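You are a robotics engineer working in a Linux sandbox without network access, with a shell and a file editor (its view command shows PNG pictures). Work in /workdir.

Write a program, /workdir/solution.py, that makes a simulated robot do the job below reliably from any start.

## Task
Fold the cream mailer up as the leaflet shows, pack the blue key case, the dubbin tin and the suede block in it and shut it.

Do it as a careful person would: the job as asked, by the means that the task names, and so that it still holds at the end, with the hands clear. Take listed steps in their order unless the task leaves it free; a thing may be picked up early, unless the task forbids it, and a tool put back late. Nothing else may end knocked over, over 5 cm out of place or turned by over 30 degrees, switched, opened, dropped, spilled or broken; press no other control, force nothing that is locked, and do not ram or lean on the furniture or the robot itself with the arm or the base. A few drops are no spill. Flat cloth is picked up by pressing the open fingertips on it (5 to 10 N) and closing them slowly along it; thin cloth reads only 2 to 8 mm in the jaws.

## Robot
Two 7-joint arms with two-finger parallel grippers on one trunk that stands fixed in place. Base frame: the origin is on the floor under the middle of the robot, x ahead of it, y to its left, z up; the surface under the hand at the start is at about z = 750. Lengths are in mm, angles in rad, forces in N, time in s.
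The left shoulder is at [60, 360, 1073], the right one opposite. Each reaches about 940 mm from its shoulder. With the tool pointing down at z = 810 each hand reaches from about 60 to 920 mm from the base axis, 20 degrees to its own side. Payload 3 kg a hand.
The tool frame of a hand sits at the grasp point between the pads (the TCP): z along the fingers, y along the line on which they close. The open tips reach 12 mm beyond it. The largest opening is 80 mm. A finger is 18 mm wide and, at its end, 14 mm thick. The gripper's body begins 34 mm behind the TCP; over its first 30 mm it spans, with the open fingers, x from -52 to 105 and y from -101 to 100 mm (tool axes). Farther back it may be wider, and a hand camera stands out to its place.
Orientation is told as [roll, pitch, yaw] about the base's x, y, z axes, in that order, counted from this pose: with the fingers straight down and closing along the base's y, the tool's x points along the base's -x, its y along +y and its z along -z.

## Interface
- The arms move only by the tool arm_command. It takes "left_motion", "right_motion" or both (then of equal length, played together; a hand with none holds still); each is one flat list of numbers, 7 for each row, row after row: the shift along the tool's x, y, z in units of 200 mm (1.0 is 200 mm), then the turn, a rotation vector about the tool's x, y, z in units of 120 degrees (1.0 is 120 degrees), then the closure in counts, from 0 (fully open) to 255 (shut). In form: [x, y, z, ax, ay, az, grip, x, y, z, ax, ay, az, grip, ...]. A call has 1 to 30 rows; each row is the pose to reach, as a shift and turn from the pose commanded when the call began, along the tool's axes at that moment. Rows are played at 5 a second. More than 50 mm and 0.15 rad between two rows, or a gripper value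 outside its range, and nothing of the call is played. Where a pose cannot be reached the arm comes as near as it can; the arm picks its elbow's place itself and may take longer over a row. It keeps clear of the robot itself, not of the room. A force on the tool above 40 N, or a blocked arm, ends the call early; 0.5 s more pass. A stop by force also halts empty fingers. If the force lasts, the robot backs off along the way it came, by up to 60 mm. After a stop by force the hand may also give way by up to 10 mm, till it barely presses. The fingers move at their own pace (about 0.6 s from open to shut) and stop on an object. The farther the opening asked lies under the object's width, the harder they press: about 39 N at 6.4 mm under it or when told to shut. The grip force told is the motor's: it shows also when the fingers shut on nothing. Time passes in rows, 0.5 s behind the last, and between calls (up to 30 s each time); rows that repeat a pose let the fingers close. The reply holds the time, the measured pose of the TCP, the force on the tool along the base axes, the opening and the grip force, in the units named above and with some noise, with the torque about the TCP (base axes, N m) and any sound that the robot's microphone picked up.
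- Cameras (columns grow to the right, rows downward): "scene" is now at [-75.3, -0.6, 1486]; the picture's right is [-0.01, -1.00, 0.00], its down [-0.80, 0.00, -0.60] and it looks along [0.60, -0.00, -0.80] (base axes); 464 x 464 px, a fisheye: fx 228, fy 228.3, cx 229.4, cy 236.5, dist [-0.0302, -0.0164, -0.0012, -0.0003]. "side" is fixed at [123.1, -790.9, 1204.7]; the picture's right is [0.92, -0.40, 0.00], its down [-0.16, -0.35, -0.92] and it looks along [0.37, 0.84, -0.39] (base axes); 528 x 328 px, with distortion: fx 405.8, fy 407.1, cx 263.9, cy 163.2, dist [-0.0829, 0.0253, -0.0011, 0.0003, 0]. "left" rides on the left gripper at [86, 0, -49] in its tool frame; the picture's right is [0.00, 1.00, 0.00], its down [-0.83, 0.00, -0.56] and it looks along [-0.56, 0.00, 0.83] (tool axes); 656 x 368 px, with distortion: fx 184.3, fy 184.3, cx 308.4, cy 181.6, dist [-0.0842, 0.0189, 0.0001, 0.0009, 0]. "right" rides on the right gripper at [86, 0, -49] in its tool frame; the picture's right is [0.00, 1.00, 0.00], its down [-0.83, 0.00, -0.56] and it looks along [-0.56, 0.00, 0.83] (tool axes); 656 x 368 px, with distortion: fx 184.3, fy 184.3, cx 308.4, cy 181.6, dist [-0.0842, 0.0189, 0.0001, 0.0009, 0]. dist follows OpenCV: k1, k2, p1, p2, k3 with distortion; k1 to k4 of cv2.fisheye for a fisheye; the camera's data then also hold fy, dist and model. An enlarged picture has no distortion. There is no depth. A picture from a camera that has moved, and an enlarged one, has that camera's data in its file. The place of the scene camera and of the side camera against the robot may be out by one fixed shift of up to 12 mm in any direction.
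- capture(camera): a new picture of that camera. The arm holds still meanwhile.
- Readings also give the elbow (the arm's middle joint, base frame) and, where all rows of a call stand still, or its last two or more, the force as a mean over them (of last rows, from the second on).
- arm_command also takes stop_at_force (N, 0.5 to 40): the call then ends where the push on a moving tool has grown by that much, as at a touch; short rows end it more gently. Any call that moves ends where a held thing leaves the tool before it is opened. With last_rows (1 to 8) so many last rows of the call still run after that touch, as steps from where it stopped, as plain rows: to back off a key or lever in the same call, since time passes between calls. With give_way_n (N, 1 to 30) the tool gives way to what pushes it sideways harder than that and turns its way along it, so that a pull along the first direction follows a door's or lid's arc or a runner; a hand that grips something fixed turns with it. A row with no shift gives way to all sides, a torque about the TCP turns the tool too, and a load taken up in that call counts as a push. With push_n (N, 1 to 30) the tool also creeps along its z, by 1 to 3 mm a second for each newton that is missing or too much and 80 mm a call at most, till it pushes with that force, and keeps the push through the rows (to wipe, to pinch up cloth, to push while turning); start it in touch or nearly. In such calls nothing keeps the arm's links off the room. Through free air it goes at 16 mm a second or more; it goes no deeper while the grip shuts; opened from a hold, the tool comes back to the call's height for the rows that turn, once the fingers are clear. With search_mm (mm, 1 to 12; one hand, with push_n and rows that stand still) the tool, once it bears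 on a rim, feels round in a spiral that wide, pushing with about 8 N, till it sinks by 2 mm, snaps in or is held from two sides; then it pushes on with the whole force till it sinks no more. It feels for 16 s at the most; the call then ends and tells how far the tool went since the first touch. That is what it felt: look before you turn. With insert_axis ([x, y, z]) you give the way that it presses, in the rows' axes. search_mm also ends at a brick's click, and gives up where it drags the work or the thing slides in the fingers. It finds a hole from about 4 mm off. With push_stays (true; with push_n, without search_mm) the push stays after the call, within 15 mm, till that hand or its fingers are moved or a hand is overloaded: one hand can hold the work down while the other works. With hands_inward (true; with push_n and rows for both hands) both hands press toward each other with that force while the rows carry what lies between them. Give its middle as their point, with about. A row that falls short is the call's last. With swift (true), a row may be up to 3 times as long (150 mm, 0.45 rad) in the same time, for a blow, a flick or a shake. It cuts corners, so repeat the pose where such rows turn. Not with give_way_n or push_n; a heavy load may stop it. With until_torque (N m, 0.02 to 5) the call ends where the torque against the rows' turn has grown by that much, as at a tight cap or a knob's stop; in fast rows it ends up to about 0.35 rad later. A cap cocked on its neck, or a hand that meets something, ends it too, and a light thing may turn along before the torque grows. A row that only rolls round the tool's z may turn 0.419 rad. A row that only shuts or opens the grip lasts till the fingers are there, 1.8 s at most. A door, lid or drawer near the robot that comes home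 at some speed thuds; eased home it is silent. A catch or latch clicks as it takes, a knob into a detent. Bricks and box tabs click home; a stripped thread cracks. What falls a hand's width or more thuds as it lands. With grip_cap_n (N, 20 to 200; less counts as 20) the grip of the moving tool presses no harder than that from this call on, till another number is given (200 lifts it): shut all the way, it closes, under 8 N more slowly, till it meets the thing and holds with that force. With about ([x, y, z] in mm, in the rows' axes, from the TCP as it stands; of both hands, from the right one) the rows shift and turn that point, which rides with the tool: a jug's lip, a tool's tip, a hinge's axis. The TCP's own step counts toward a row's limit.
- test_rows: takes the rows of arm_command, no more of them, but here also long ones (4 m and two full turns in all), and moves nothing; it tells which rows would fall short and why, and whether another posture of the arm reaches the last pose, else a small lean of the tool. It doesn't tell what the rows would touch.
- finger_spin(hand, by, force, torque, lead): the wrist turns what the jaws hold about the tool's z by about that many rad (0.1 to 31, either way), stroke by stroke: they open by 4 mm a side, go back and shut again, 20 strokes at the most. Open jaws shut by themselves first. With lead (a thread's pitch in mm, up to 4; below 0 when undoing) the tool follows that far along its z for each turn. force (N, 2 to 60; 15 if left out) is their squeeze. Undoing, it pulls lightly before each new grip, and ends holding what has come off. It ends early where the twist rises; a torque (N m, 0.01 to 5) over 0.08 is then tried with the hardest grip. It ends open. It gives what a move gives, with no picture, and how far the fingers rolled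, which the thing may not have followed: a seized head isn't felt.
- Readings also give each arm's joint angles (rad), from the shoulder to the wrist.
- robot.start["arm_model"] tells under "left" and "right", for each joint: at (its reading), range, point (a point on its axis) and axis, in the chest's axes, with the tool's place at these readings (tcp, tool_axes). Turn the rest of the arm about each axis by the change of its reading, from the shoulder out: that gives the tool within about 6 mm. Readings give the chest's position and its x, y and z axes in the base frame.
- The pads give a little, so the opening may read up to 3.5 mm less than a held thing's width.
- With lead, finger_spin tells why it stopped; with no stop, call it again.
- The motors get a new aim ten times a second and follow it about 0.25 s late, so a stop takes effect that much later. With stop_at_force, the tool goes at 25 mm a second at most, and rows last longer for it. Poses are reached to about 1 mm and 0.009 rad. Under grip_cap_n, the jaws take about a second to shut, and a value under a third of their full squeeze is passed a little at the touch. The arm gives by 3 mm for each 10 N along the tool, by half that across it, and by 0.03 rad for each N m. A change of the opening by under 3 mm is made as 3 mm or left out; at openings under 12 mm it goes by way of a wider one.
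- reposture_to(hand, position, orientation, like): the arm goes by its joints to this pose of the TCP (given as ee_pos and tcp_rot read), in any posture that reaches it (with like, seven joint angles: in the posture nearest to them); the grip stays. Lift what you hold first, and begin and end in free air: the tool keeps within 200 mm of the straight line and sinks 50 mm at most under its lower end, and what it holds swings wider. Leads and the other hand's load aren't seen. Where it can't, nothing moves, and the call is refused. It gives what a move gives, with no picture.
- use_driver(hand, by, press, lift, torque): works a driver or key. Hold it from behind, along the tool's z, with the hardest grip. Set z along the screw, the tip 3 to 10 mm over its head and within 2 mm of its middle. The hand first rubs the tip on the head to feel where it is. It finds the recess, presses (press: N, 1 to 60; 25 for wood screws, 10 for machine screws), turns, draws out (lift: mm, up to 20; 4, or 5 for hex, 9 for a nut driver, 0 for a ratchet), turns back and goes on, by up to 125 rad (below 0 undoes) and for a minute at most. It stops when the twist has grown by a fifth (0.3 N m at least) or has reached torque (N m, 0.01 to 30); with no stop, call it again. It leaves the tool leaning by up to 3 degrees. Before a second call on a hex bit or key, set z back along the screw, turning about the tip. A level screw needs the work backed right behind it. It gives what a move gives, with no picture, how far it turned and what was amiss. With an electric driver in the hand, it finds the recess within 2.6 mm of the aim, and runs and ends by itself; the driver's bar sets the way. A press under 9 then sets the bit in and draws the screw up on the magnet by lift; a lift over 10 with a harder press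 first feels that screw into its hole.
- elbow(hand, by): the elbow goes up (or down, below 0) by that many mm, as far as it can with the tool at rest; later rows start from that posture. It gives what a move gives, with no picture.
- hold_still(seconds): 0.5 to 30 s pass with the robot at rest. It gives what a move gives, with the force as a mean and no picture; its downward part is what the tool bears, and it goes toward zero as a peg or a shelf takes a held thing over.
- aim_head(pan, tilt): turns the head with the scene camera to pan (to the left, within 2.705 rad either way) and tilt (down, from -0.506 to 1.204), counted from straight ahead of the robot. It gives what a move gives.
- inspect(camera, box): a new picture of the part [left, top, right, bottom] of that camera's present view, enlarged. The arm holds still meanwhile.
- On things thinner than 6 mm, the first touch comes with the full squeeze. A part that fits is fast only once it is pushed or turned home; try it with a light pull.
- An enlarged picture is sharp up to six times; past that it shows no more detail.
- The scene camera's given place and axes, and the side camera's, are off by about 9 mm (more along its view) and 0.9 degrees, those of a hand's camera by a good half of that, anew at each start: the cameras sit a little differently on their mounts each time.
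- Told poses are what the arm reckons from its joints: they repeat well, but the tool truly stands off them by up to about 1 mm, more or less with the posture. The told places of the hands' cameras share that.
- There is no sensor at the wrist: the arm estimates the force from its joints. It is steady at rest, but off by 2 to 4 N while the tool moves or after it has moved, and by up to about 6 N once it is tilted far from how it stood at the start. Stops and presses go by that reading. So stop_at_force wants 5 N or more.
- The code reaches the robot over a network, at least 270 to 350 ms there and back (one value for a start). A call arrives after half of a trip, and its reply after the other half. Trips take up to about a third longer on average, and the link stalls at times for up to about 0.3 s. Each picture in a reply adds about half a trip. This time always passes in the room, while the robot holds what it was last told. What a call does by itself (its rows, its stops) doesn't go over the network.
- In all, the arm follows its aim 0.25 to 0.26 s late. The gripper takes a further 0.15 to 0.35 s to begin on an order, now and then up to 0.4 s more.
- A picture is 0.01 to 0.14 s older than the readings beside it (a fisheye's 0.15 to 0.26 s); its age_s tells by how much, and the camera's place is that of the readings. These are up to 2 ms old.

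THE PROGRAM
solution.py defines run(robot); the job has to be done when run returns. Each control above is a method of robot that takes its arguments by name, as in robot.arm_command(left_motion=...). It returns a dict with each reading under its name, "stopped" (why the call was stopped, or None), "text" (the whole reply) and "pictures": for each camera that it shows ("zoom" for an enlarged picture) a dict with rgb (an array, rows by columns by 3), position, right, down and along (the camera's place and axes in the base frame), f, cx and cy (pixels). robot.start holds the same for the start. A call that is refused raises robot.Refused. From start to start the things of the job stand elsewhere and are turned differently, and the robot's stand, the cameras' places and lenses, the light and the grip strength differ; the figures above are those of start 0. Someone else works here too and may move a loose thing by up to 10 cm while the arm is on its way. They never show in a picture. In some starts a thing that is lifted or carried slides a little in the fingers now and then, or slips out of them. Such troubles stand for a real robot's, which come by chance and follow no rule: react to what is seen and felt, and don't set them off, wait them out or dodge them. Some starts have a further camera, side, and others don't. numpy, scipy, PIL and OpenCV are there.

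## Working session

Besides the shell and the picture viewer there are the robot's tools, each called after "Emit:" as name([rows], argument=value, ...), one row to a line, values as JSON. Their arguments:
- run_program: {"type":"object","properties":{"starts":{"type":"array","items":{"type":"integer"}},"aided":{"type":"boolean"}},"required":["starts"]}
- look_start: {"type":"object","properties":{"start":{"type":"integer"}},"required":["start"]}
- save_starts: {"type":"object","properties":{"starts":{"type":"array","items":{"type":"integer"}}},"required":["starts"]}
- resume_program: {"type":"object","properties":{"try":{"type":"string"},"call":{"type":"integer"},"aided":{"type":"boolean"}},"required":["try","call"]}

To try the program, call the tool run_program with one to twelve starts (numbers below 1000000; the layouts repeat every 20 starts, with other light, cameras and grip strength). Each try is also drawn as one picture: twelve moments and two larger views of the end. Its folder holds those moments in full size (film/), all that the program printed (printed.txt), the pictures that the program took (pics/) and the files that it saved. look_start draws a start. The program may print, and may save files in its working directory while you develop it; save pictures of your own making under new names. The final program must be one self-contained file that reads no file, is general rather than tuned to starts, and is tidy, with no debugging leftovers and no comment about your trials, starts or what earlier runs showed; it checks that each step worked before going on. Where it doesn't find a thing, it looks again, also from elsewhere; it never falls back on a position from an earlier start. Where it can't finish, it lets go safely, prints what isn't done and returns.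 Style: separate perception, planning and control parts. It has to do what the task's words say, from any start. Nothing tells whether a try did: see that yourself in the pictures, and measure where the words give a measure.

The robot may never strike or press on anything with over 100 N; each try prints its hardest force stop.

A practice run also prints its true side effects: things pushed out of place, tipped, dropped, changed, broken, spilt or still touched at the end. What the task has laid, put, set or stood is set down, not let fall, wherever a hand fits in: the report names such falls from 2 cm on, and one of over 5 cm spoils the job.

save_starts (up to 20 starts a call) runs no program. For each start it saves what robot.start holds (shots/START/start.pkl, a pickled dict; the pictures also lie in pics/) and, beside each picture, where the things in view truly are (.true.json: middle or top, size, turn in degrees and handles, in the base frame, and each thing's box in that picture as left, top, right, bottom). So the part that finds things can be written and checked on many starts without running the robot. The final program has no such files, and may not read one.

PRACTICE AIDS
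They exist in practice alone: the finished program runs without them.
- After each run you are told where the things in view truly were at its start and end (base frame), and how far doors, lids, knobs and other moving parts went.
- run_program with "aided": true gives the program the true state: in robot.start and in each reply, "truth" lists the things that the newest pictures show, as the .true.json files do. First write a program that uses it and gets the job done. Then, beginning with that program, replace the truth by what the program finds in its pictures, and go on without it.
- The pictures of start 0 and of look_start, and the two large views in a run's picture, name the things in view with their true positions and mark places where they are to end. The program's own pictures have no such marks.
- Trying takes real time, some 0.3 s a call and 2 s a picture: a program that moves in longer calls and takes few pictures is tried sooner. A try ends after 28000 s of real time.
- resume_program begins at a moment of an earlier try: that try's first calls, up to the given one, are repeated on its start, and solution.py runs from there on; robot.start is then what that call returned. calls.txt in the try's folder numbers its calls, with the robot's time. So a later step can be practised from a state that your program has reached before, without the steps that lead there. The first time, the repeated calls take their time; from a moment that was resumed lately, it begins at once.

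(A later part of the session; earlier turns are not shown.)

```bash
cd /workdir; cat src/c_planning.py
```

```text
# =================================================================================================
# Planning: the use of the table
# =================================================================================================

CLEAR_OF_BOX = 260.0    # a hand works freely this far to the side of the mailer's middle
SHOULDER = np.array([60.0, 360, 1073])
CAMERA_SWEEP = {'right': 270.0, 'left': 90.0}   # middle of the azimuths that each wrist reaches


def standby(hand):
    """High beside the work, hiding none of it and with the camera on it."""
    return Aim(np.array([480.0, -300 * SIDE[hand], 1150]), tool(CAMERA_SWEEP[hand], -15), 80)


def over_blank(hand, blank, azimuth):
    x, y, _ = blank.to_world(BLANK_MIDDLE)
    return aim((x + 55 * cos(azimuth) - 15, y - 160 * SIDE[hand], TABLE_Z + 210), tool(azimuth), 80)


def route(hand, start, goal, leaflet=None):
    """The way between two aims that turns the wrist round the side it can go, off the leaflet."""
    first, last = (wrap(azimuth_of(target) - CAMERA_SWEEP[hand]) for target in (start, goal))
    halfway = between(start, goal, np.linalg.norm(goal.tcp - start.tcp) / 2 + 1e-3, np.inf)[0]
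    corners = [start, goal]
    if abs(first - last) > 150:
        corners.insert(1, halfway._replace(axes=tool(CAMERA_SWEEP[hand] + (first + last) / 2)))
    way = through(corners, 39, 7.9)
    if leaflet is not None:
        room = min(25, *(clearance(end, leaflet) - 1 for end in (start, goal)))
        for index in range(len(way) - 1):
            while clearance(way[index], leaflet) < room:
                way[index] = moved(way[index], -8 * X)
    return way + [goal]


def overreach(hand, target):
    """By how much the flange is too near its shoulder, or too far, at and just above an aim."""
    flanges = [drawn_back(target, FLANGE + by).tcp for by in (0, 100)]
    spans = np.linalg.norm(flanges - SHOULDER * (1, -SIDE[hand], 1), axis=1)
    return max(0, 340 - spans.min(), spans.max() - 745)


def standby_postures(hand, arm, posture):
    """The postures in which an arm can wait at its standby, the one nearest to `posture` first."""
    postures = np.array([posture])
    tcp, axes, _, _ = arm.forward(postures)
    for step in route(hand, Aim(tcp[0], axes[0], 80), standby(hand)):
        postures, _ = arm.toward(postures, step)
    return arm.swings(postures[0], standby(hand))


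def ranked_postures(hand, arm, postures, aims, other_arm):
    """Unlike postures at the standby, by the strain of going from there through some aims and back.

    Strain is a joint near its end, a forearm near the other arm or an elbow near the trunk. The
    first of the postures is the present one and the second the natural one; both are preferred.
    """
    way = (route(hand, standby(hand), aims[0]) + through(aims, 40, 10)
           + route(hand, aims[-1], standby(hand)))
    strain, moving = 0, postures
    for step in way:
        moving, miss = arm.toward(moving, step)
        forearm = arm.spine(moving)[:, :7]
        gap = np.linalg.norm(forearm[:, :, None] - other_arm, axis=-1).min(axis=(1, 2))
        elbow, wrist = forearm[:, 0], forearm[:, -1]
        strain = np.maximum(strain, np.column_stack([
            13 - arm.room(moving), 5 * miss, (200 - gap) / 4, (-130 - elbow[:, 0]) / 8,
            (150 - wrist[:, 0]) / 4, (200 + SIDE[hand] * elbow[:, 1]) / 40]))
    cost = (strain ** 2).sum(1) / 8 + 3 * np.linalg.norm(postures - postures[1], axis=1)
    cost[0] -= 1
    ranked = []
    for posture in postures[np.argsort(cost)]:
        if all(np.linalg.norm(posture - better) > 0.7 for better in ranked):
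            ranked.append(posture)
    return ranked


def work_places(bench):
    """Where the blank lies to have its back raised, and where the rest is done."""
    middle = (bench.left + bench.right) / 2
    y = float(np.clip(0, middle - 60, middle + 60))
    near = max(min(bench.foot_at([y - 90, y + 90]).min() - 372, 430), bench.front + 58)
    far = min(bench.foot_at([y - 200, y + 200]).min() - 225, max(near + 40, 490))
    off_left_shoulder = np.clip(345 - near, 0, 50)
    return Frame(min(near, far), y - off_left_shoulder, SQUARE), Frame(far, y, SQUARE)


def slide_path(start, goal, bench):
    """Poses that take the flat blank to its goal, off the leaflet and on the table."""
    outline = np.vstack([FLAT_OUTLINE, [(x, -160, 0) for x in (-70, 70)]])
    spin = wrap(goal.yaw - start.yaw)
    first, last = start.to_world(BLANK_MIDDLE), goal.to_world(BLANK_MIDDLE)
    path = []
    for share in np.linspace(0, 1, int(abs(spin) / 8 + np.linalg.norm(last - first) / 40) + 2):
        yaw = start.yaw + share * spin
        pose = Frame(*(first + share * (last - first) - turn(Z, yaw) @ BLANK_MIDDLE)[:2], yaw)
        if abs(spin) > 40:
            pose.x += max(0, bench.front - pose.to_world(FLAT_OUTLINE)[:, 0].min())
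        x, y, _ = pose.to_world(outline).T
        by_leaflet = (y > bench.foot[0, 1] - 40) & (y < bench.foot[1, 1] + 40)
        pose.x -= np.max((x + 30 - bench.foot_at(y))[by_leaflet], initial=0)
        path.append(pose)
    return path + [goal]


def split_path(path):
    """Cut a path into legs that a wrist can turn through without a new grip."""
    if abs(wrap(path[-1].yaw - path[0].yaw)) <= 125:
        return [path]
    cut = next(i for i, pose in enumerate(path) if abs(wrap(path[-1].yaw - pose.yaw)) < 100)
    return [path[:cut + 1], path[cut:]]


def finely(path):
    """Poses along a path at which no part of the blank moves fast, easing in and out."""
    poses = np.array([(pose.x, pose.y, pose.yaw) for pose in path])
    poses[:, 2] = np.unwrap(poses[:, 2], period=360)
    steps = np.diff(poses, axis=0)
    along = np.r_[0, np.cumsum(np.hypot(*steps[:, :2].T) + 4.4 * np.abs(steps[:, 2]) + 1e-6)]
    count = int(along[-1] / 24) + 1
    stops = np.r_[0, 0.3, 1:count, count - 0.3, count] / count * along[-1]
    return [Frame(*(np.interp(stop, along, column) for column in poses.T)) for stop in stops]


def front_grip(mailer, goal_yaw):
    """The hand for the front wall of a turned blank, and whether it is used turned round."""
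    spin = wrap(goal_yaw - mailer.yaw)
    hand = 'left' if mailer.to_world((0, -60, 0))[1] > 40 else 'right'
    azimuth = mailer.yaw + (180 if hand == 'left' else 0)
    return hand, abs(wrap(azimuth + spin / 2 - CAMERA_SWEEP[hand])) > 90


def thing_points(name, thing):
    length, width = THING_SIZE[name]
    share = 0.7 if length == width else 1.0
    return thing.to_world([(x * length * share, y * width * share, z)
                           for x in np.linspace(-0.5, 0.5, 9) for y in np.linspace(-0.5, 0.5, 5)
                           for z in (8, THING_HEIGHT)])


def card_points(mailer):
    return np.array([a + (b - a) * share for outline in mailer.outlines()
                     for a, b in zip(outline, np.roll(outline, 1, axis=0))
                     for share in np.linspace(0, 1, 12)])


# A way to take a thing: the aim with open jaws, the thing's size between them, and how easy it is.
Grasp = namedtuple('Grasp', 'open span merit')


def choose_grasp(hand, name, thing, obstacles, to_pack):
    """The grasp with the most room. To be packed, a thing is held upright and across its width."""
    length, width = THING_SIZE[name]
    options = []
    for heading in range(0, 360, 30 if length == width else 90):
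        azimuth, span = thing.yaw + heading, length if heading % 180 else width
        if abs(wrap(azimuth - CAMERA_SWEEP[hand])) > 125 or span > (width if to_pack else 65):
            continue
        for lean in (0,) if to_pack else (0, -20, 20, -35, 35):
            target = aim(thing.to_world((0, 0, 4.5 + 9 * abs(sin(lean)))), tool(azimuth, lean),
                         min(80, span + 24))
            room = min(clearance(drawn_back(target, by), obstacles) for by in (0, 30, 65, 100))
            merit = (min(room, 15) - overreach(hand, target) / 3 - abs(lean) / 10
                     - abs(wrap(azimuth - 180)) / 60 - (span - width) / 8)
            options.append(Grasp(target, span, merit))
    return max(options, key=lambda grasp: grasp.merit)


def parking_room(name, xy, swept, work, bench, others):
    """How far places on the table are from everything that a waiting thing must keep off."""
    radius = np.hypot(*THING_SIZE[name]) / 2 - 4
    x, y = xy.T
    room = [KDTree(swept[:, :2]).query(xy)[0] - radius - 15,
            np.abs(y - work.y) - CLEAR_OF_BOX,
            np.abs(x - work.x + 5) - radius - 62,
            x - bench.front - radius - 10,
            np.minimum(y - bench.right, bench.left - y) - THING_SIZE[name][1] / 2 - 15]
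    room += [np.hypot(x - other.x, y - other.y) - radius - 55 for other in others]
    return np.min(room, axis=0)


def parking_aim(hand, name, grasp, swept, work, bench, others):
    """Where to put a held thing down: the nearest place out of the way that is easy to fetch from."""
    xy = np.array([(x, y) for x in np.arange(bench.front, work.x + 300, 10)
                   for y in np.arange(bench.right, bench.left, 10)])
    room = parking_room(name, xy, swept, work, bench, others)
    leaflet, tip, lean = bench.leaflet_points(), tip_of(grasp.open), lean_of(grasp.open)
    azimuths = [180, CAMERA_SWEEP[hand]]
    fetched = azimuths if grasp.span == THING_SIZE[name][1] else azimuths[::-1]
    cost = np.hypot(*(xy - tip[:2]).T) + 50 * np.maximum(0, 12 - room)
    for x, y in xy[np.argsort(cost)]:
        for azimuth, later in zip(azimuths, fetched):
            goal = aim((x, y, tip[2] + 0.5), tool(azimuth, lean), 0)
            fetch = aim((x, y, tip[2]), tool(later), 80)
            if not overreach(hand, goal) + overreach(hand, fetch) and min(
                    clearance(target, leaflet) for target in (goal, drawn_back(goal, 100), fetch)) > 30:
                return goal


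# =================================================================================================
# Planning: strokes
#
# A stroke is a list of aims in the mailer's frame, written for the right hand. The left hand
# plays its mirror image.
# =================================================================================================

def press_flat():
    """Hold the blank down by the flat side wall."""
    axes = tool(0, -12)
    return [aim((211, 0, z), axes, 70, camera_side=8) for z in (70, 9, 9, 6, 4.5, 3, 1.5, 0, -1.5)]


def over_floor(mailer):
    """The space that a hand needs to work over the middle of the mailer."""
    return mailer.to_world([(x, y, z) for x in (-40, 40) for y in (-120, -40, 40)
                            for z in (220, 320, 420)])


def lift_off(held):
    return [moved(held, 10 * Z), moved(held, 120 * Z)]


class Pry:
    """Lifting a flap by its edge.

    One fingertip lies against the edge while the other presses the card behind the crease. The
    jaws squeeze lightly and the hand rocks on the pressing finger, so that the edge goes up with it.
    """
    # The flap's direction, its crease, its length and the place along it for the fingers.
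    FLAPS = {'front': (-1, -56.5, 60.3, -35), 'tuck': (1, 227, 54, -20)}
    SQUEEZE = 3.6

    def __init__(self, flap, angle=0.0):
        self.out, self.crease, self.length, self.x = self.FLAPS[flap]
        self.reach, height = self.length * cos(angle), self.length * sin(angle)
        self.flat = height < 4
        self.behind = 5 if height < 7 else 18
        self.on_pad = np.clip(height, 0, 9)
        self.raised = max(0, height - 9)
        self.slant = np.degrees(np.arcsin(self.raised / (self.reach + self.behind + 11)))

    def look(self):
        return aim((self.x + 50, self.crease + self.out * 10, 150), tool(0), 80)

    def straddle(self):
        width = min(76, self.reach + self.behind)

        def at(gap, z, tilt):
            return aim((self.x, self.crease + self.out * (self.reach + gap), z + self.raised),
                       tool(0, 0, self.out * (tilt + self.slant)), width, -self.out * width / 2)

        return ([at(6, z, -3.5) for z in (60, 7, 7, 4.5, 3, 2)] + [at(gap, 1, -3.5) for gap in (4, 2, 0)]
                + [at(-1.5, *step) for step in ((0.8, -3), (0.5, -2), (-0.5, -1), (-2.5, 0.3),
                                                (-5, 0.5), (-5, 0.5))])

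    def rocked(self, held, angle):
        pivot = held.tcp + held.axes @ (0, self.out * (held.width / 2 + 11), 9)
        return swung(held, pivot, X, self.out * angle)

    def levelling(self, measured):
        """The rocking that brings the free fingertip to just above the table."""
        below = self.out * measured.axes[2, 1] * (measured.width + 14)
        if not self.flat or 1.9 < below < 2.35:
            return 0.0
        return 0.5 if below > 2.35 else np.degrees((below - 2.15) / (measured.width + 14))

    def lever(self, held):
        """The jaws close only as far as the edge comes nearer, or the pressing finger would skid."""
        def span(tilt):
            back = self.behind + 11
            return (back * cos(tilt) + np.sqrt(self.length ** 2 - (back * sin(tilt) + self.on_pad) ** 2)
                    + 3 * np.radians(tilt))

        stroke = []
        for tilt in (2, 5, 8, 12, 16, 20, 24, 28, 32):
            if tilt > self.slant:
                nearer = span(self.slant) - span(tilt)
                step = self.rocked(held, tilt - self.slant)
                inward = nearer / 2 + 3 * np.radians(tilt - self.slant) + 0.6
                stroke.append(Aim(step.tcp - self.out * inward * Y - min(tilt / 12, 1.5) * Z, step.axes,
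                                  held.width - self.SQUEEZE - 3.05 * int(nearer / 3.05 + 0.4)))
        return stroke

    def leave(self, held):
        return [jaws(moved(held, z * Z), held.width + 4) for z in (5, 12, 18)] + [
            aim((self.x, self.crease + self.out * (self.length - 30), 45), tool(0), 78), self.look()]


def front_spot(x, up, angle):
    return spot('front', x, -56.5 - up, angle)


def hook_front(angle):
    """Get a pad under the lifted front wall and close the jaws until it stands between them."""
    x, edge = -35, front_spot(0, 60.3, angle)[1]

    def under(y, z, width):
        return aim((x, y, z), tool(0), width, across=width / 2)

    def holding(fold, up=46, width=None):
        natural = (PAD + BOARD * cos(fold)) * cos(fold) / sin(fold) + BOARD * sin(fold)
        target = aim(front_spot(x, up, fold), tool(0), natural, across=natural / 2, up=PAD)
        return target if width is None else jaws(target, width)

    return ([under(edge - 6, z, 62) for z in (60, 10, 10, 4.5)] + [under(edge + 8, 4.5, 48)] * 4
            + [holding(fold) for fold in (35, 35, 45, 45, 45, 58, 58, 75, 75, 75)]
            + [holding(90, width=0)] * 4 + [holding(90, up, 0) for up in (39, 33, 33)])


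def bend_front(held):
    """Bend the pinched front wall inward and let it go where it will stay."""
    pivot = np.array([0, -56.5, BOARD / 2])
    stroke = [swung(held, pivot, X, 90 - fold) for fold in (100, 110, 120, 122, 122, 90, 80, 64)]
    return stroke + [jaws(stroke[-1], 40)] * 2 + [jaws(moved(stroke[-1], 60 * Z), 40)]


def pinch_front(angle, x, lean, up):
    """Take the standing front wall between the jaws."""
    def at(fold, along, width):
        middle = (front_spot(x, along, fold) + 1.5 * np.array([0, sin(fold), cos(fold)]))
        return aim(middle, tool(0, lean), width)

    first = at(angle, up + 12, 54)
    above = [drawn_back(first, by) for by in (85, 15)]
    return above + [first, at((angle + 90) / 2, up, 54)] + [at(90, up, 0)] * 5


def unpinch(held, width):
    return [jaws(held, width)] * 3 + [jaws(drawn_back(held, 100), width)]


def crease_front(angle):
    """Push the front wall far inward: the way in, the last steps and the way out."""
    def at(fold, above=0):
        return aim(front_spot(-35, 52, fold) + above * Z, tool(0, 0, np.clip(97 - fold, 0, 33)),
                   30, across=15)

    folds = [angle - 8] + list(np.linspace(angle, 130, 9))
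    return ([at(angle - 8, 40)], [at(fold) for fold in folds],
            [at(fold) for fold in (138, 144, 150, 155)],
            [at(130), at(110), at(97)] + [aim((-35, -62, z), tool(0), 30) for z in (60, 110)])


def raise_back(tuck):
    """Hook the tuck flap and swing the lid up, then push the back wall far inward."""
    def point(x, along, back, lid, flap):
        y = 56.5 + along
        name = 'back' if y < 117.3 else 'lid' if y < 227 else 'tuck'
        return spot(name, x, y, *(back, lid, flap)[:('back', 'lid', 'tuck').index(name) + 1])

    def rear(place, width, tilt=0, up=0.0):
        return aim(place, tool(0, 0, tilt), width, across=-width / 2, up=up)

    def shut(x, along, back, lid, tilt):
        return aim(point(x, along, back, lid, 0), tool(0, 0, tilt), 0, across=12)

    edge = point(0, 224.8, 0, 0, tuck)[1]
    hook = [rear((-40, edge + 7, z), 58, -2) for z in (60, 6, 6, 3, 1.2)]
    hook += [rear((-40, edge - 3, 1.2), 58, -2)] * 3 + [rear((-40, edge - 9, 3), 58)]
    swing = [rear(point(-40, 209, back, min(10, back + 4), tuck + 6), 44 if back > 4 else 58, 0, 17.5)
             for back in (0, 3, 6, 10, 15, 22, 30, 38, 45, 52, 60, 68, 75)]
    swing += [rear(point(-40, along, back, 10, tuck + 5), 44, tilt)
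              for back, tilt, along in ((85, -5, 196), (95, -15, 196), (105, -28, 198),
                                        (112, -37, 200), (118, -42, 200))]
    swing += [rear(point(-40, 200, 118, 10, tuck + 5), width, -42) for width in (33, 22, 11, 0, 0, 0)]
    push = [shut(-40, 165, 118, 8, -42), shut(-30, 125, 120, 6, -42), shut(0, 85, 124, 3, -38),
            shut(20, 54, 130, 0, -28)]
    steps = [shut(20, 53, back, 0, -20) for back in (138, 144, 150, 155)]
    away = [shut(20, 53, 135, 0, -25), shut(20, 55, 115, 0, -40), shut(20, 60, 95, 0, -52),
            aim((20, 142, 102), tool(0, 0, -40), 0), aim((210, 150, 200), tool(0), 0)]
    return hook + swing, push, steps, away


# Fold of a back ear, and with it the hand's azimuth, lean and tilt and the height of the touch.
BACK_EAR_TURN = np.array([(-5, 18, -28, 2, 29), (25, 0, -29, 0, 29), (55, -17, -30, -2, 29),
                          (85, -35, -26, -6, 32), (100, -48, -20, -8, 35), (115, -60, -15, -7, 36),
                          (130, -70, -12, -5, 36), (145, -82, -11, -3, 36), (160, -90, -12, -6, 35)])


def fold_back_ear(back):
    """Sweep the ear round with one finger of the open hand: the way in, the sweep, the way out."""
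    def at(fold, offset=(0, 0, 0), wall=78):
        azimuth, lean, tilt, up = (np.interp(fold, BACK_EAR_TURN[:, 0], column)
                                   for column in BACK_EAR_TURN.T[1:])
        return aim(spot('right back ear', 130, 56.5 + up, wall, fold) + offset,
                   tool(azimuth, lean, tilt), 76, across=-38, up=3, camera_side=-8)

    return ([at(-5, offset, min(back, 78)) for offset in ((55, 8, 90), (35, 8, 4), (0, 7, 0))],
            [at(fold) for fold in (-5, 10, 25, 40, 55, 70, 85, 100, 115, 130, 140, 148, 155, 155, 155)],
            [at(140), at(125), at(110), at(100, (0, -5, 10)), at(100, (0, -10, 50)),
             aim((150, -50, 130), tool(-60), 76)])


def fold_front_ear():
    """Sweep the ear round with the shut fingers: the way in, the sweep, the way out."""
    def at(fold, offset=(0, 0, 0)):
        axes = tool(-90, np.interp(fold, (0, 45, 100), (-22, -18, 0)),
                    np.interp(fold, (0, 45, 100, 140), (0, -25, -26, -14)))
        touch = spot('right front ear', 130, -56.5 - np.interp(fold, (0, 90), (24, 28)), 76, fold)
        return aim(touch + offset, axes, 0, across=14 * np.clip(4 * sin(fold), -1, 1), up=4,
                   camera_side=-9 * np.clip(4 * cos(fold), -1, 1))

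    return ([at(0, (0, -25, 80)), at(0, (0, -14, 0))],
            [at(fold) for fold in (0, 15, 30, 45, 60, 75, 90, 105, 120, 135, 150, 160, 160, 160)],
            [at(140), at(120), at(100), at(85), at(80, (6, 0, 50)),
             aim((200, -40, 140), tool(-80), 0)])


def tip_blank(held, angles):
    """With the front wall in the jaws, lift the far side of the blank."""
    return [swung(held, np.array([93.0, 0, 0]), Y, angle) for angle in angles]


def at_wall(point, tilt, width, across=0.0, up=0.0):
    return aim(np.add(point, (0, -10, 0)), tool(-90, 0, -tilt), width, across, up)


def wall_spot(along, *folds):
    return spot('right inner', 161 + along, 0, *folds)


def ramp(point):
    """The shut fingers, slanted so that a side wall rides up on them."""
    return at_wall(point, 42, 0, 16, 12)


def beside_wall():
    return aim((250, -20, 160), tool(-90), 0)


def raise_wall():
    """From under the side wall, stand it up."""
    return ([ramp(wall_spot(57.5, *folds)) for folds in ((35, 4, 3), (45, 5, 4), (53, 6, 5))]
            + [at_wall(wall_spot(45, *folds), tilt, 0, 14)
               for folds, tilt in (((65, 6, 5), 42), ((78, 6, 5), 38), ((90, 8, 6), 32))])


def lower_wall():
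    return (raise_wall()[-2:2:-1] + [at_wall(wall_spot(45, fold, 0, 0), 42, 0, 14)
                                     for fold in (55, 42, 35)]
            + [ramp((235, 0, 66)), beside_wall()])


def raise_wall_again(outer):
    start = np.clip(outer - 8, 25, 70)
    first = at_wall(wall_spot(45, start, 0, 0), 42, 0, 14)
    return [moved(first, 40 * X), first] + [
        at_wall(wall_spot(45, *folds), tilt, 0, 14)
        for folds, tilt in (((45, 0, 0), 42), ((60, 0, 0), 42), ((75, 3, 2), 38), ((90, 8, 6), 32))
        if folds[0] > start]


def roll_wall():
    """Bend the top of the side wall over, then close the jaws to bring the inner wall down."""
    def inside(top, inner, along, tilt):
        point = wall_spot(along, 90, top, inner)
        width = (95.2 - point[0] - PAD * min(0, sin(tilt))) / cos(tilt)
        return at_wall(point, tilt, width, width / 2)

    over = [at_wall(wall_spot(45, 90, top, inner), tilt, width, 14 + width / 2)
            for top, inner, tilt, width in ((15, 8, 28, 16), (22, 10, 25, 32), (30, 10, 22, 48),
                                            (45, 10, 20, 52), (60, 10, 17, 52), (72, 10, 14, 52))]
    down = [inside(*step) for step in ((88, 12, 37, 8), (94, 22, 39, 2), (96, 34, 40, -4),
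                                       (96, 46, 40, -8), (96, 56, 40, -8), (96, 62, 40, -8))
            for _ in range(2)]
    sweep = [jaws(at_wall((94.7, 0, 45.5), tilt, width, -width / 2, PAD), told)
             for width, tilt, told in ((23, -8, 18), (21, -6, 15), (19, -4, 12), (17, -2, 12),
                                       (15, 0, 7), (13, 1, 7), (11, 1, 3), *[(9.4, 0, 3)] * 3)]
    return over, down, sweep


def astride_wall(z, width):
    """Over the rolled wall, whose top meets the palm when the tips are about 18 mm up."""
    return at_wall((89.8, 0, z), 0, width)


def to_level():
    """Turn the hand from pointing down to pointing at the mailer's side."""
    return [aim((200, -40, 200), tool(-90), 80), aim((190, 0, 150), tool(180, 86), 80)]


def square_walls():
    """Press on the ears' upper corners and draw them together, which stands both walls upright."""
    def at(x, z, width):
        return aim((x, 0, z), tool(180, 87), width, camera_side=-9)

    return ([at(140, 85, 80), at(100, 72, 80), at(88, 67, 80)],
            [at(88, z, width) for z, width in ((64, 80), (62, 80), (61, 72), (60, 64), (59, 56),
                                               (58, 48), (57, 40), (56.5, 40), (56.5, 40))])


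def leave_walls():
    return [aim((x, 0, z), tool(180, 87), width, camera_side=-9)
            for x, z, width in ((88, 66, 40), (100, 74, 60), (150, 90, 80))] + to_level()[::-1]


# Where each thing goes along the mailer, and the tilt of the hand that keeps its palm off the walls.
BERTHS = {'blue key case': (-42, -12), 'dubbin tin': (41, 12), 'suede block': (0, 0)}


def gateway(side):
    """A point on the way between the box and a thing that passes in front of the lid's wings."""
    return aim((side * CLEAR_OF_BOX, -30, 95), tool(-90), 0)


def into_box(x, tilt):
    """The way down to where a thing is let go; the palm then just clears the walls."""
    def at(share, y, z, lean):
        return aim((share * x, y, z), tool(-90, lean, tilt), 0)

    return [at(0.6, -30, 85, -8), at(0.6, 0, 80, -8), at(0.6, 0, 62, -8), at(0.85, 0, 45, -4),
            at(1, 0, 26, 0), at(1, 0, 23.5, 0)]


LID_UP = 88.7           # fold of the back wall in the finished tray


def lid_direction(angle):
    return np.array([0, cos(angle), sin(angle)])


def lid_point(x, along, lid=0.0):
    return (np.array([x, 56.5, BOARD / 2]) + 60.8 * lid_direction(LID_UP)
            + along * lid_direction(LID_UP + lid))


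def fold_flap(crease, outward, axes, first, last, radius, slant=0.0):
    """Fold a flap of the upright lid with the leading finger, ending with the jaws astride it."""
    inward = lid_direction(LID_UP + 90)
    leading = np.sign(axes[:, 1] @ inward)

    def face(fold, along):
        return (crease + along * (cos(fold) * outward + sin(fold) * inward)
                + BOARD / 2 * (sin(fold) * outward - cos(fold) * inward))

    def at(fold, width, offset=0.0):
        back = FINGER if fold < 90 + slant else 0
        return aim(face(fold, radius + back * cos(slant)) + offset, axes, width,
                   across=leading * (width / 2 + back))

    def squeezing(fold):
        span = ((face(fold, radius) - crease) @ inward + BOARD / 2) / cos(slant)
        return at(fold, max(0, span + np.interp(fold, (120, 150), (6, 0))))

    folds = [fold for fold in (100, 112, 124, 135, 146, 157, 168, 175) if fold <= last]
    first = min(first, 65)
    behind = 16 * (sin(first) * outward - cos(first) * inward)
    return ([at(first, 0, behind + 60 * outward), at(first, 0, behind)],
            [at(*step) for step in zip(np.linspace(first, 88, 7), (0, 10, 20, 30, 38, 38, 38))]
            + [squeezing(fold) for fold in folds + folds[-1:] * 3])


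def beside_wing():
    return [aim((220, -30, 170), tool(-90), 0), aim((220, 40, 150), tool(180, 80), 0)]


def fold_wing(angle):
    return fold_flap(lid_point(82, 62), X, tool(180, 80), angle, 175, 27)


def leave_wing(held):
    return [jaws(moved(held, offset), width)
            for offset, width in (((0, -8, 0), 25), ((0, -15, 0), 42), ((20, -15, 0), 42),
                                  ((130, -15, 0), 42))] + [jaws(beside_wing()[0], 42)]


def over_tuck():
    return [aim((200, 20, 270), tool(-90), 0), aim((100, 60, 280), tool(0), 0)]


def fold_tuck(angle):
    return fold_flap(lid_point(30, 109.7), lid_direction(LID_UP), turn(X, -25) @ tool(0),
                     angle, 135, 25, 25)


def lid_and_tuck(lid, tuck, tilt, wider=0.0):
    """One fingertip on the lid and the other on the tuck flap, holding their angle."""
    crease, heading = lid_point(30, 109.7, lid), LID_UP + lid
    axes = turn(X, tilt) @ tool(0)
    touch = (crease + 25 * lid_direction(heading + tuck)
             + BOARD / 2 * lid_direction(heading + tuck - 90))
    inward = lid_direction(heading + 90)
    width = ((touch - crease) @ inward + BOARD / 2) / (axes[:, 1] @ inward)
    return aim(touch - width * axes[:, 1], axes, width + wider, across=-(width + wider) / 2)


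def lower_lid():
    """Bring the tuck flap in behind the front wall, then let it go and press the lid home."""
    return ([lid_and_tuck(lid, 112, lid - 25) for lid in (5, 10, 15, 20, 25, 30, 38, 46, 54, 60, 66, 72)],
            [lid_and_tuck(lid, 112, tilt, wider)
             for lid, tilt, wider in ((72, 47, 10), (73, 44, 22), (76, 38, 26), (80, 32, 26),
                                      (85, 28, 26), (89, 25, 26), (92, 25, 26), (93, 25, 26))])
```

```bash
cd /workdir; sed -n 1,360p src/d_control.py
```

```text
# =================================================================================================
# Control
# =================================================================================================

MAX_ROWS = 30


class Failed(Exception):
    """A step did not work and could not be put right."""


class Blocked(Exception):
    """A motion ended early."""


class Overloaded(Blocked):
    """The robot stopped a motion because of the force on a hand."""


class OutOfReach(Blocked):
    """The arm could not follow a motion."""


class Arms:
    """Turns aims into rows for the robot and keeps its latest readings."""

    def __init__(self, robot):
        self.robot, self.reading = robot, robot.start
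        self.told = {hand: self.at(hand) for hand in HANDS}
        self.leaflet = None
        self.models = {hand: Arm(robot.start['arm_model'][hand], robot.start['chest position'])
                       for hand in HANDS}
        self.postures = {hand: standby_postures(hand, self.models[hand], self.posture(hand))
                         for hand in HANDS}

    def posture(self, hand):
        return self.reading[f'{hand}_joint angles']

    def at(self, hand):
        rotation = Rotation.from_euler('xyz', self.reading[f'{hand}_tcp_rot']).as_matrix()
        return Aim(np.array(self.reading[f'{hand}_ee_pos']), rotation @ tool(180),
                   self.reading[f'{hand}_grip_width'])

    def settle(self, hand):
        self.told[hand] = jaws(self.at(hand), self.told[hand].width)

    def rows(self, hand, steps):
        tcp, axes, _ = self.told[hand]
        return [float(number) for step in steps for number in (
            *((step.tcp - tcp) @ axes / 200),
            *(Rotation.from_matrix(axes.T @ step.axes).as_rotvec(degrees=True) / 120),
            np.clip(255 * (1 - step.width / 80), 0, 255))]

    def send(self, steps, options):
        """Make one call. Return the number of rows that were played, and why it ended early."""
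        self.reading = self.robot.arm_command(
            **{f'{hand}_motion': self.rows(hand, own) for hand, own in steps.items()}, **options)
        self.told.update({hand: own[-1] for hand, own in steps.items()})
        stopped = self.reading['stopped']
        if stopped or 'out of reach' in self.reading['text']:
            for hand in steps:
                self.settle(hand)
            if not stopped:
                raise OutOfReach('a pose was out of reach')
            self.press_again(*(hand for hand in HANDS if hand not in steps))
        row = re.search(r'row (\d+)', stopped or '')
        return int(row[1]) if row else MAX_ROWS, stopped

    def press_again(self, *hands):
        """A stop leaves both arms slack; a hand that was holding the work takes up its aim again."""
        for hand in hands:
            wanted = self.told[hand]
            self.settle(hand)
            if np.linalg.norm(wanted.tcp - self.told[hand].tcp) > 2:
                steps = between(self.told[hand], wanted, 3, 2)
                self.send({hand: steps[:MAX_ROWS - 1] + [wanted]}, {})

    def play(self, strokes, speed=200, carrying=False, jolts=0, **options):
        """Play a stroke on one hand or on both.

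        Card that slips from the jaws does not end it, nor do up to `jolts` stops by force.
        """
        while any(strokes.values()):
            steps = {hand: through([self.told[hand], *aims], speed / 5, 8)
                     for hand, aims in strokes.items()}
            count = max(map(len, steps.values()))
            steps = {hand: own + own[-1:] * (count - len(own)) for hand, own in steps.items()}
            done, stopped = self.send({hand: own[:MAX_ROWS] for hand, own in steps.items()}, options)
            if stopped and 'held thing' not in stopped:
                done, jolts = done - 1, jolts - 1
            if stopped and (carrying or jolts < 0):
                raise Overloaded(stopped) if 'force' in stopped else Blocked(stopped)
            strokes = {hand: own[done:] for hand, own in steps.items()}

    def travel(self, goals):
        """Move through free air."""
        self.play({hand: route(hand, self.told[hand], goal, self.leaflet)
                   for hand, goal in goals.items()})
        for hand in goals:
            self.settle(hand)

    def reposture(self, hand, posture):
        """Go to the standby joint by joint."""
        tcp, axes, _ = standby(hand)
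        self.reading = self.robot.reposture_to(
            hand=hand, position=tcp.tolist(), like=posture.tolist(),
            orientation=Rotation.from_matrix(axes @ tool(180)).as_euler('xyz').tolist())
        self.settle(hand)

    def stand_by(self, *hands):
        away = [hand for hand in hands
                if len(between(self.told[hand], standby(hand), 5, 2)) > 1]
        try:
            self.travel({hand: standby(hand) for hand in away})
        except OutOfReach:
            for hand in away:
                self.reposture(hand, self.postures[hand][0])

    def reaches(self, hand, aims):
        """Ask the robot whether it would get through some aims from its present posture."""
        way = route(hand, self.told[hand], aims[0])[3::4] + aims
        picks = np.linspace(0, len(way) - 1, min(len(way), MAX_ROWS)).round().astype(int)
        try:
            reply = self.robot.test_rows(**{f'{hand}_motion': self.rows(hand, [way[i] for i in picks])})
        except self.robot.Refused:
            return True
        return 'fall short' not in reply['text']

    def prepare(self, hand, aims, keep_off=()):
        """At the standby, take a posture that will do for all of some aims."""
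        self.stand_by(hand)
        other_arm = self.models[OTHER[hand]].spine(np.array([self.posture(OTHER[hand])]))[0]
        ranked = ranked_postures(hand, self.models[hand],
                                 np.vstack([self.posture(hand), self.postures[hand]]), aims,
                                 np.array([*other_arm, *keep_off]))
        for posture in ranked[:4] + ranked[:1]:
            if np.abs(posture - self.posture(hand)).max() > 0.02:
                self.reposture(hand, posture)
            if self.reaches(hand, aims):
                return

    def set_out(self, hand, aims):
        self.prepare(hand, aims)
        self.travel({hand: aims[0]})


class Hand:
    """One hand, playing strokes on the mailer."""

    def __init__(self, name, job):
        self.name, self.job, self.arms = name, job, job.arms
        self.flipped = False

    def own(self, target):
        target = flipped(target) if self.flipped else target
        return mirrored(target) if self.name == 'left' else target

    def in_world(self, stroke):
        return {self.name: [placed(self.job.mailer, self.own(target)) for target in stroke]}

    def play(self, stroke, speed=200, **options):
        self.arms.play(self.in_world(stroke), speed, **options)

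    def travel(self, target):
        self.arms.travel({self.name: placed(self.job.mailer, self.own(target))})

    def prepare(self, *strokes):
        self.arms.prepare(self.name, self.in_world(sum(strokes, []))[self.name])

    def set_out(self, *strokes):
        """Go to where the first stroke begins, in a posture that will do for all of them."""
        self.prepare(*strokes)
        self.travel(strokes[0][0])

    def press(self, steps, force, speed=200):
        """Go on step by step until the hand pushes down with this force."""
        for step in steps:
            if self.push > force:
                break
            try:
                self.play([step, step], speed)
            except Overloaded:
                break

    def back_off(self):
        """Let go and draw back, whatever the hand was doing."""
        here = self.arms.at(self.name)
        opened = jaws(here, min(80, here.width + 25))
        drawn = drawn_back(moved(opened, 6 * Z), 70)
        for stroke in ([moved(opened, 6 * Z)] * 3, [drawn, moved(drawn, 70 * Z)]):
            with suppress(Blocked):
                self.arms.play({self.name: stroke}, 120, grip_cap_n=200)
        self.arms.settle(self.name)

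    @property
    def held(self):
        return self.own(unplaced(self.job.mailer, self.arms.told[self.name]))

    @property
    def measured(self):
        return self.own(unplaced(self.job.mailer, self.arms.at(self.name)))

    @property
    def width(self):
        return self.arms.at(self.name).width

    @property
    def height(self):
        return tip_of(self.arms.at(self.name))[2] - TABLE_Z

    @property
    def push(self):
        return self.arms.reading[f'{self.name}_contact_force'][2]


class Eyes:
    """Takes the pictures and keeps the corrections of the cameras' mounts."""

    def __init__(self, robot, arms):
        self.robot, self.arms = robot, arms
        self.mounts = {camera: np.zeros(6) for camera in ('scene', *HANDS)}
        self.wholes = {hand: (View(hand, robot.start['pictures'][hand]), arms.at(hand))
                       for hand in HANDS}

    def view(self, camera, picture):
        return View(camera, picture, self.mounts[camera], [self.arms.at(hand) for hand in HANDS])

    def overview(self):
        self.robot.aim_head(pan=0.0, tilt=0.93)
        view = self.view('scene', self.robot.capture(camera='scene')['pictures']['scene'])
        self.wholes['scene'] = view, None
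        return view

    def closeup(self, camera, points):
        """An enlarged picture of the part of a camera's view that holds some points."""
        whole, then = self.wholes[camera]
        if camera == 'scene':
            self.robot.aim_head(pan=0.0, tilt=0.93)
        else:
            now = self.arms.at(camera)
            points = (points - now.tcp) @ now.axes @ then.axes.T + then.tcp
        pixels, size = whole.project(points), np.array([whole.width, whole.height])
        low = np.clip(pixels.min(0) - 8, 0, size - 60)
        high = np.clip(pixels.max(0) + 8, low + 60, size)
        reply = self.robot.inspect(camera=camera, box=[int(edge) for edge in (*low, *high)])
        return self.view(camera, reply['pictures']['zoom'])


class Job:
    """The steps of the task, each checked before the next begins."""

    def __init__(self, robot):
        self.arms = Arms(robot)
        self.eyes = Eyes(robot, self.arms)
        self.left, self.right = Hand('left', self), Hand('right', self)
        self.mailer = self.bench = self.near = self.far = None
        self.things = {}

    def steps(self):
        return [('look the table over', self.survey),
                ('clear the work place', self.clear_place),
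                ('stand the front wall up', self.stand_front),
                ('stand the back wall up', self.stand_back),
                ('turn the ears in', self.turn_ears),
                ('roll the right wall over', self.roll_first_wall),
                ('roll the left wall over', self.roll_second_wall),
                ('pack the things', self.pack),
                ('turn the left wing in', self.turn_left_wing),
                ('shut the lid', self.shut)]

    def let_go(self):
        for hand in (self.left, self.right):
            hand.back_off()

    # ----- looking -------------------------------------------------------------------------------

    def look(self, expected=None, cameras=('scene', *HANDS)):
        """Bring the mailer up to date; `expected` holds guesses for the folds just worked on."""
        guess = self.mailer.folded(expected or {})
        views = [self.eyes.closeup(camera, np.vstack(guess.outlines())) for camera in cameras]
        self.mailer = self.fit(guess, views, list(expected or {}))

    def fold(self, name):
        return self.mailer.folds[name]

    def until(self, done, action, hands, tries, trouble):
        """Repeat an action until it has worked, drawing the hands back whenever it is blocked."""
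        for _ in range(tries):
            if done():
                return
            try:
                action()
            except Blocked:
                for hand in hands:
                    hand.back_off()
                self.look(self.mailer.folds)
        if not done():
            raise Failed(trouble)

    def stand_by(self, *hands):
        self.arms.stand_by(*(hand.name for hand in hands))

    def survey(self):
        self.arms.stand_by(*HANDS)
        overview = self.eyes.overview()
        self.mailer, match = find_flat_blank(overview)
        if match < 0.4:
            raise Failed('the blank does not show')
        views = [self.eyes.closeup('scene', self.mailer.to_world(1.1 * FLAT_OUTLINE))]
        for azimuth in (180, 0):
            self.arms.travel({hand: over_blank(hand, self.mailer, azimuth) for hand in HANDS})
            views += [self.eyes.closeup(hand, self.mailer.to_world(1.1 * FLAT_OUTLINE))
                      for hand in HANDS]
        self.calibrate(views)
        self.arms.stand_by(*HANDS)
        overview.mount = self.eyes.mounts['scene']
        self.bench = find_bench(overview, self.mailer)
        self.arms.leaflet = self.bench.leaflet_points()
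        self.near, self.far = work_places(self.bench)
        for name in THING_SIZE:
            self.things[name] = self.locate(name)

    # ----- moving the things ---------------------------------------------------------------------

    def hand_for(self, place):
        return self.left if place.y > self.far.y else self.right

    def obstacles(self, name):
        others = [thing_points(other, thing) for other, thing in self.things.items() if other != name]
        return np.vstack([card_points(self.mailer), self.arms.leaflet, *others])

    def grasp_for(self, name, to_pack):
        thing = self.things[name]
        return choose_grasp(self.hand_for(thing).name, name, thing, self.obstacles(name), to_pack)

    def pick_up(self, name, hand, to_pack):
        """Look at a thing from just above it and take it between the jaws."""
        for _ in range(4):
            before = self.things[name]
            self.arms.travel({hand.name: drawn_back(self.grasp_for(name, to_pack).open, 100)})
            self.things[name] = self.locate(name, hand.name)
            if self.hand_for(self.things[name]) is not hand:
                raise Blocked(f'the {name} lies on the other side')
            if np.linalg.norm(self.things[name].origin - before.origin) < 20:
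                break
        grasp = self.grasp_for(name, to_pack)
        self.arms.travel({hand.name: drawn_back(grasp.open, 60)})
        self.arms.play({hand.name: [drawn_back(grasp.open, 22)] * 2})
        self.arms.play({hand.name: [grasp.open] + [jaws(grasp.open, 0)] * 4}, 50, grip_cap_n=200)
        if abs(hand.width - grasp.span + 1.5) > 5:
            raise Blocked(f'the jaws missed the {name}')
        return grasp

    def park(self, name, swept):
        def place_for(grasp):
            others = [thing for other, thing in self.things.items() if other != name]
            return parking_aim(hand.name, name, grasp, swept, self.far, self.bench, others)
```

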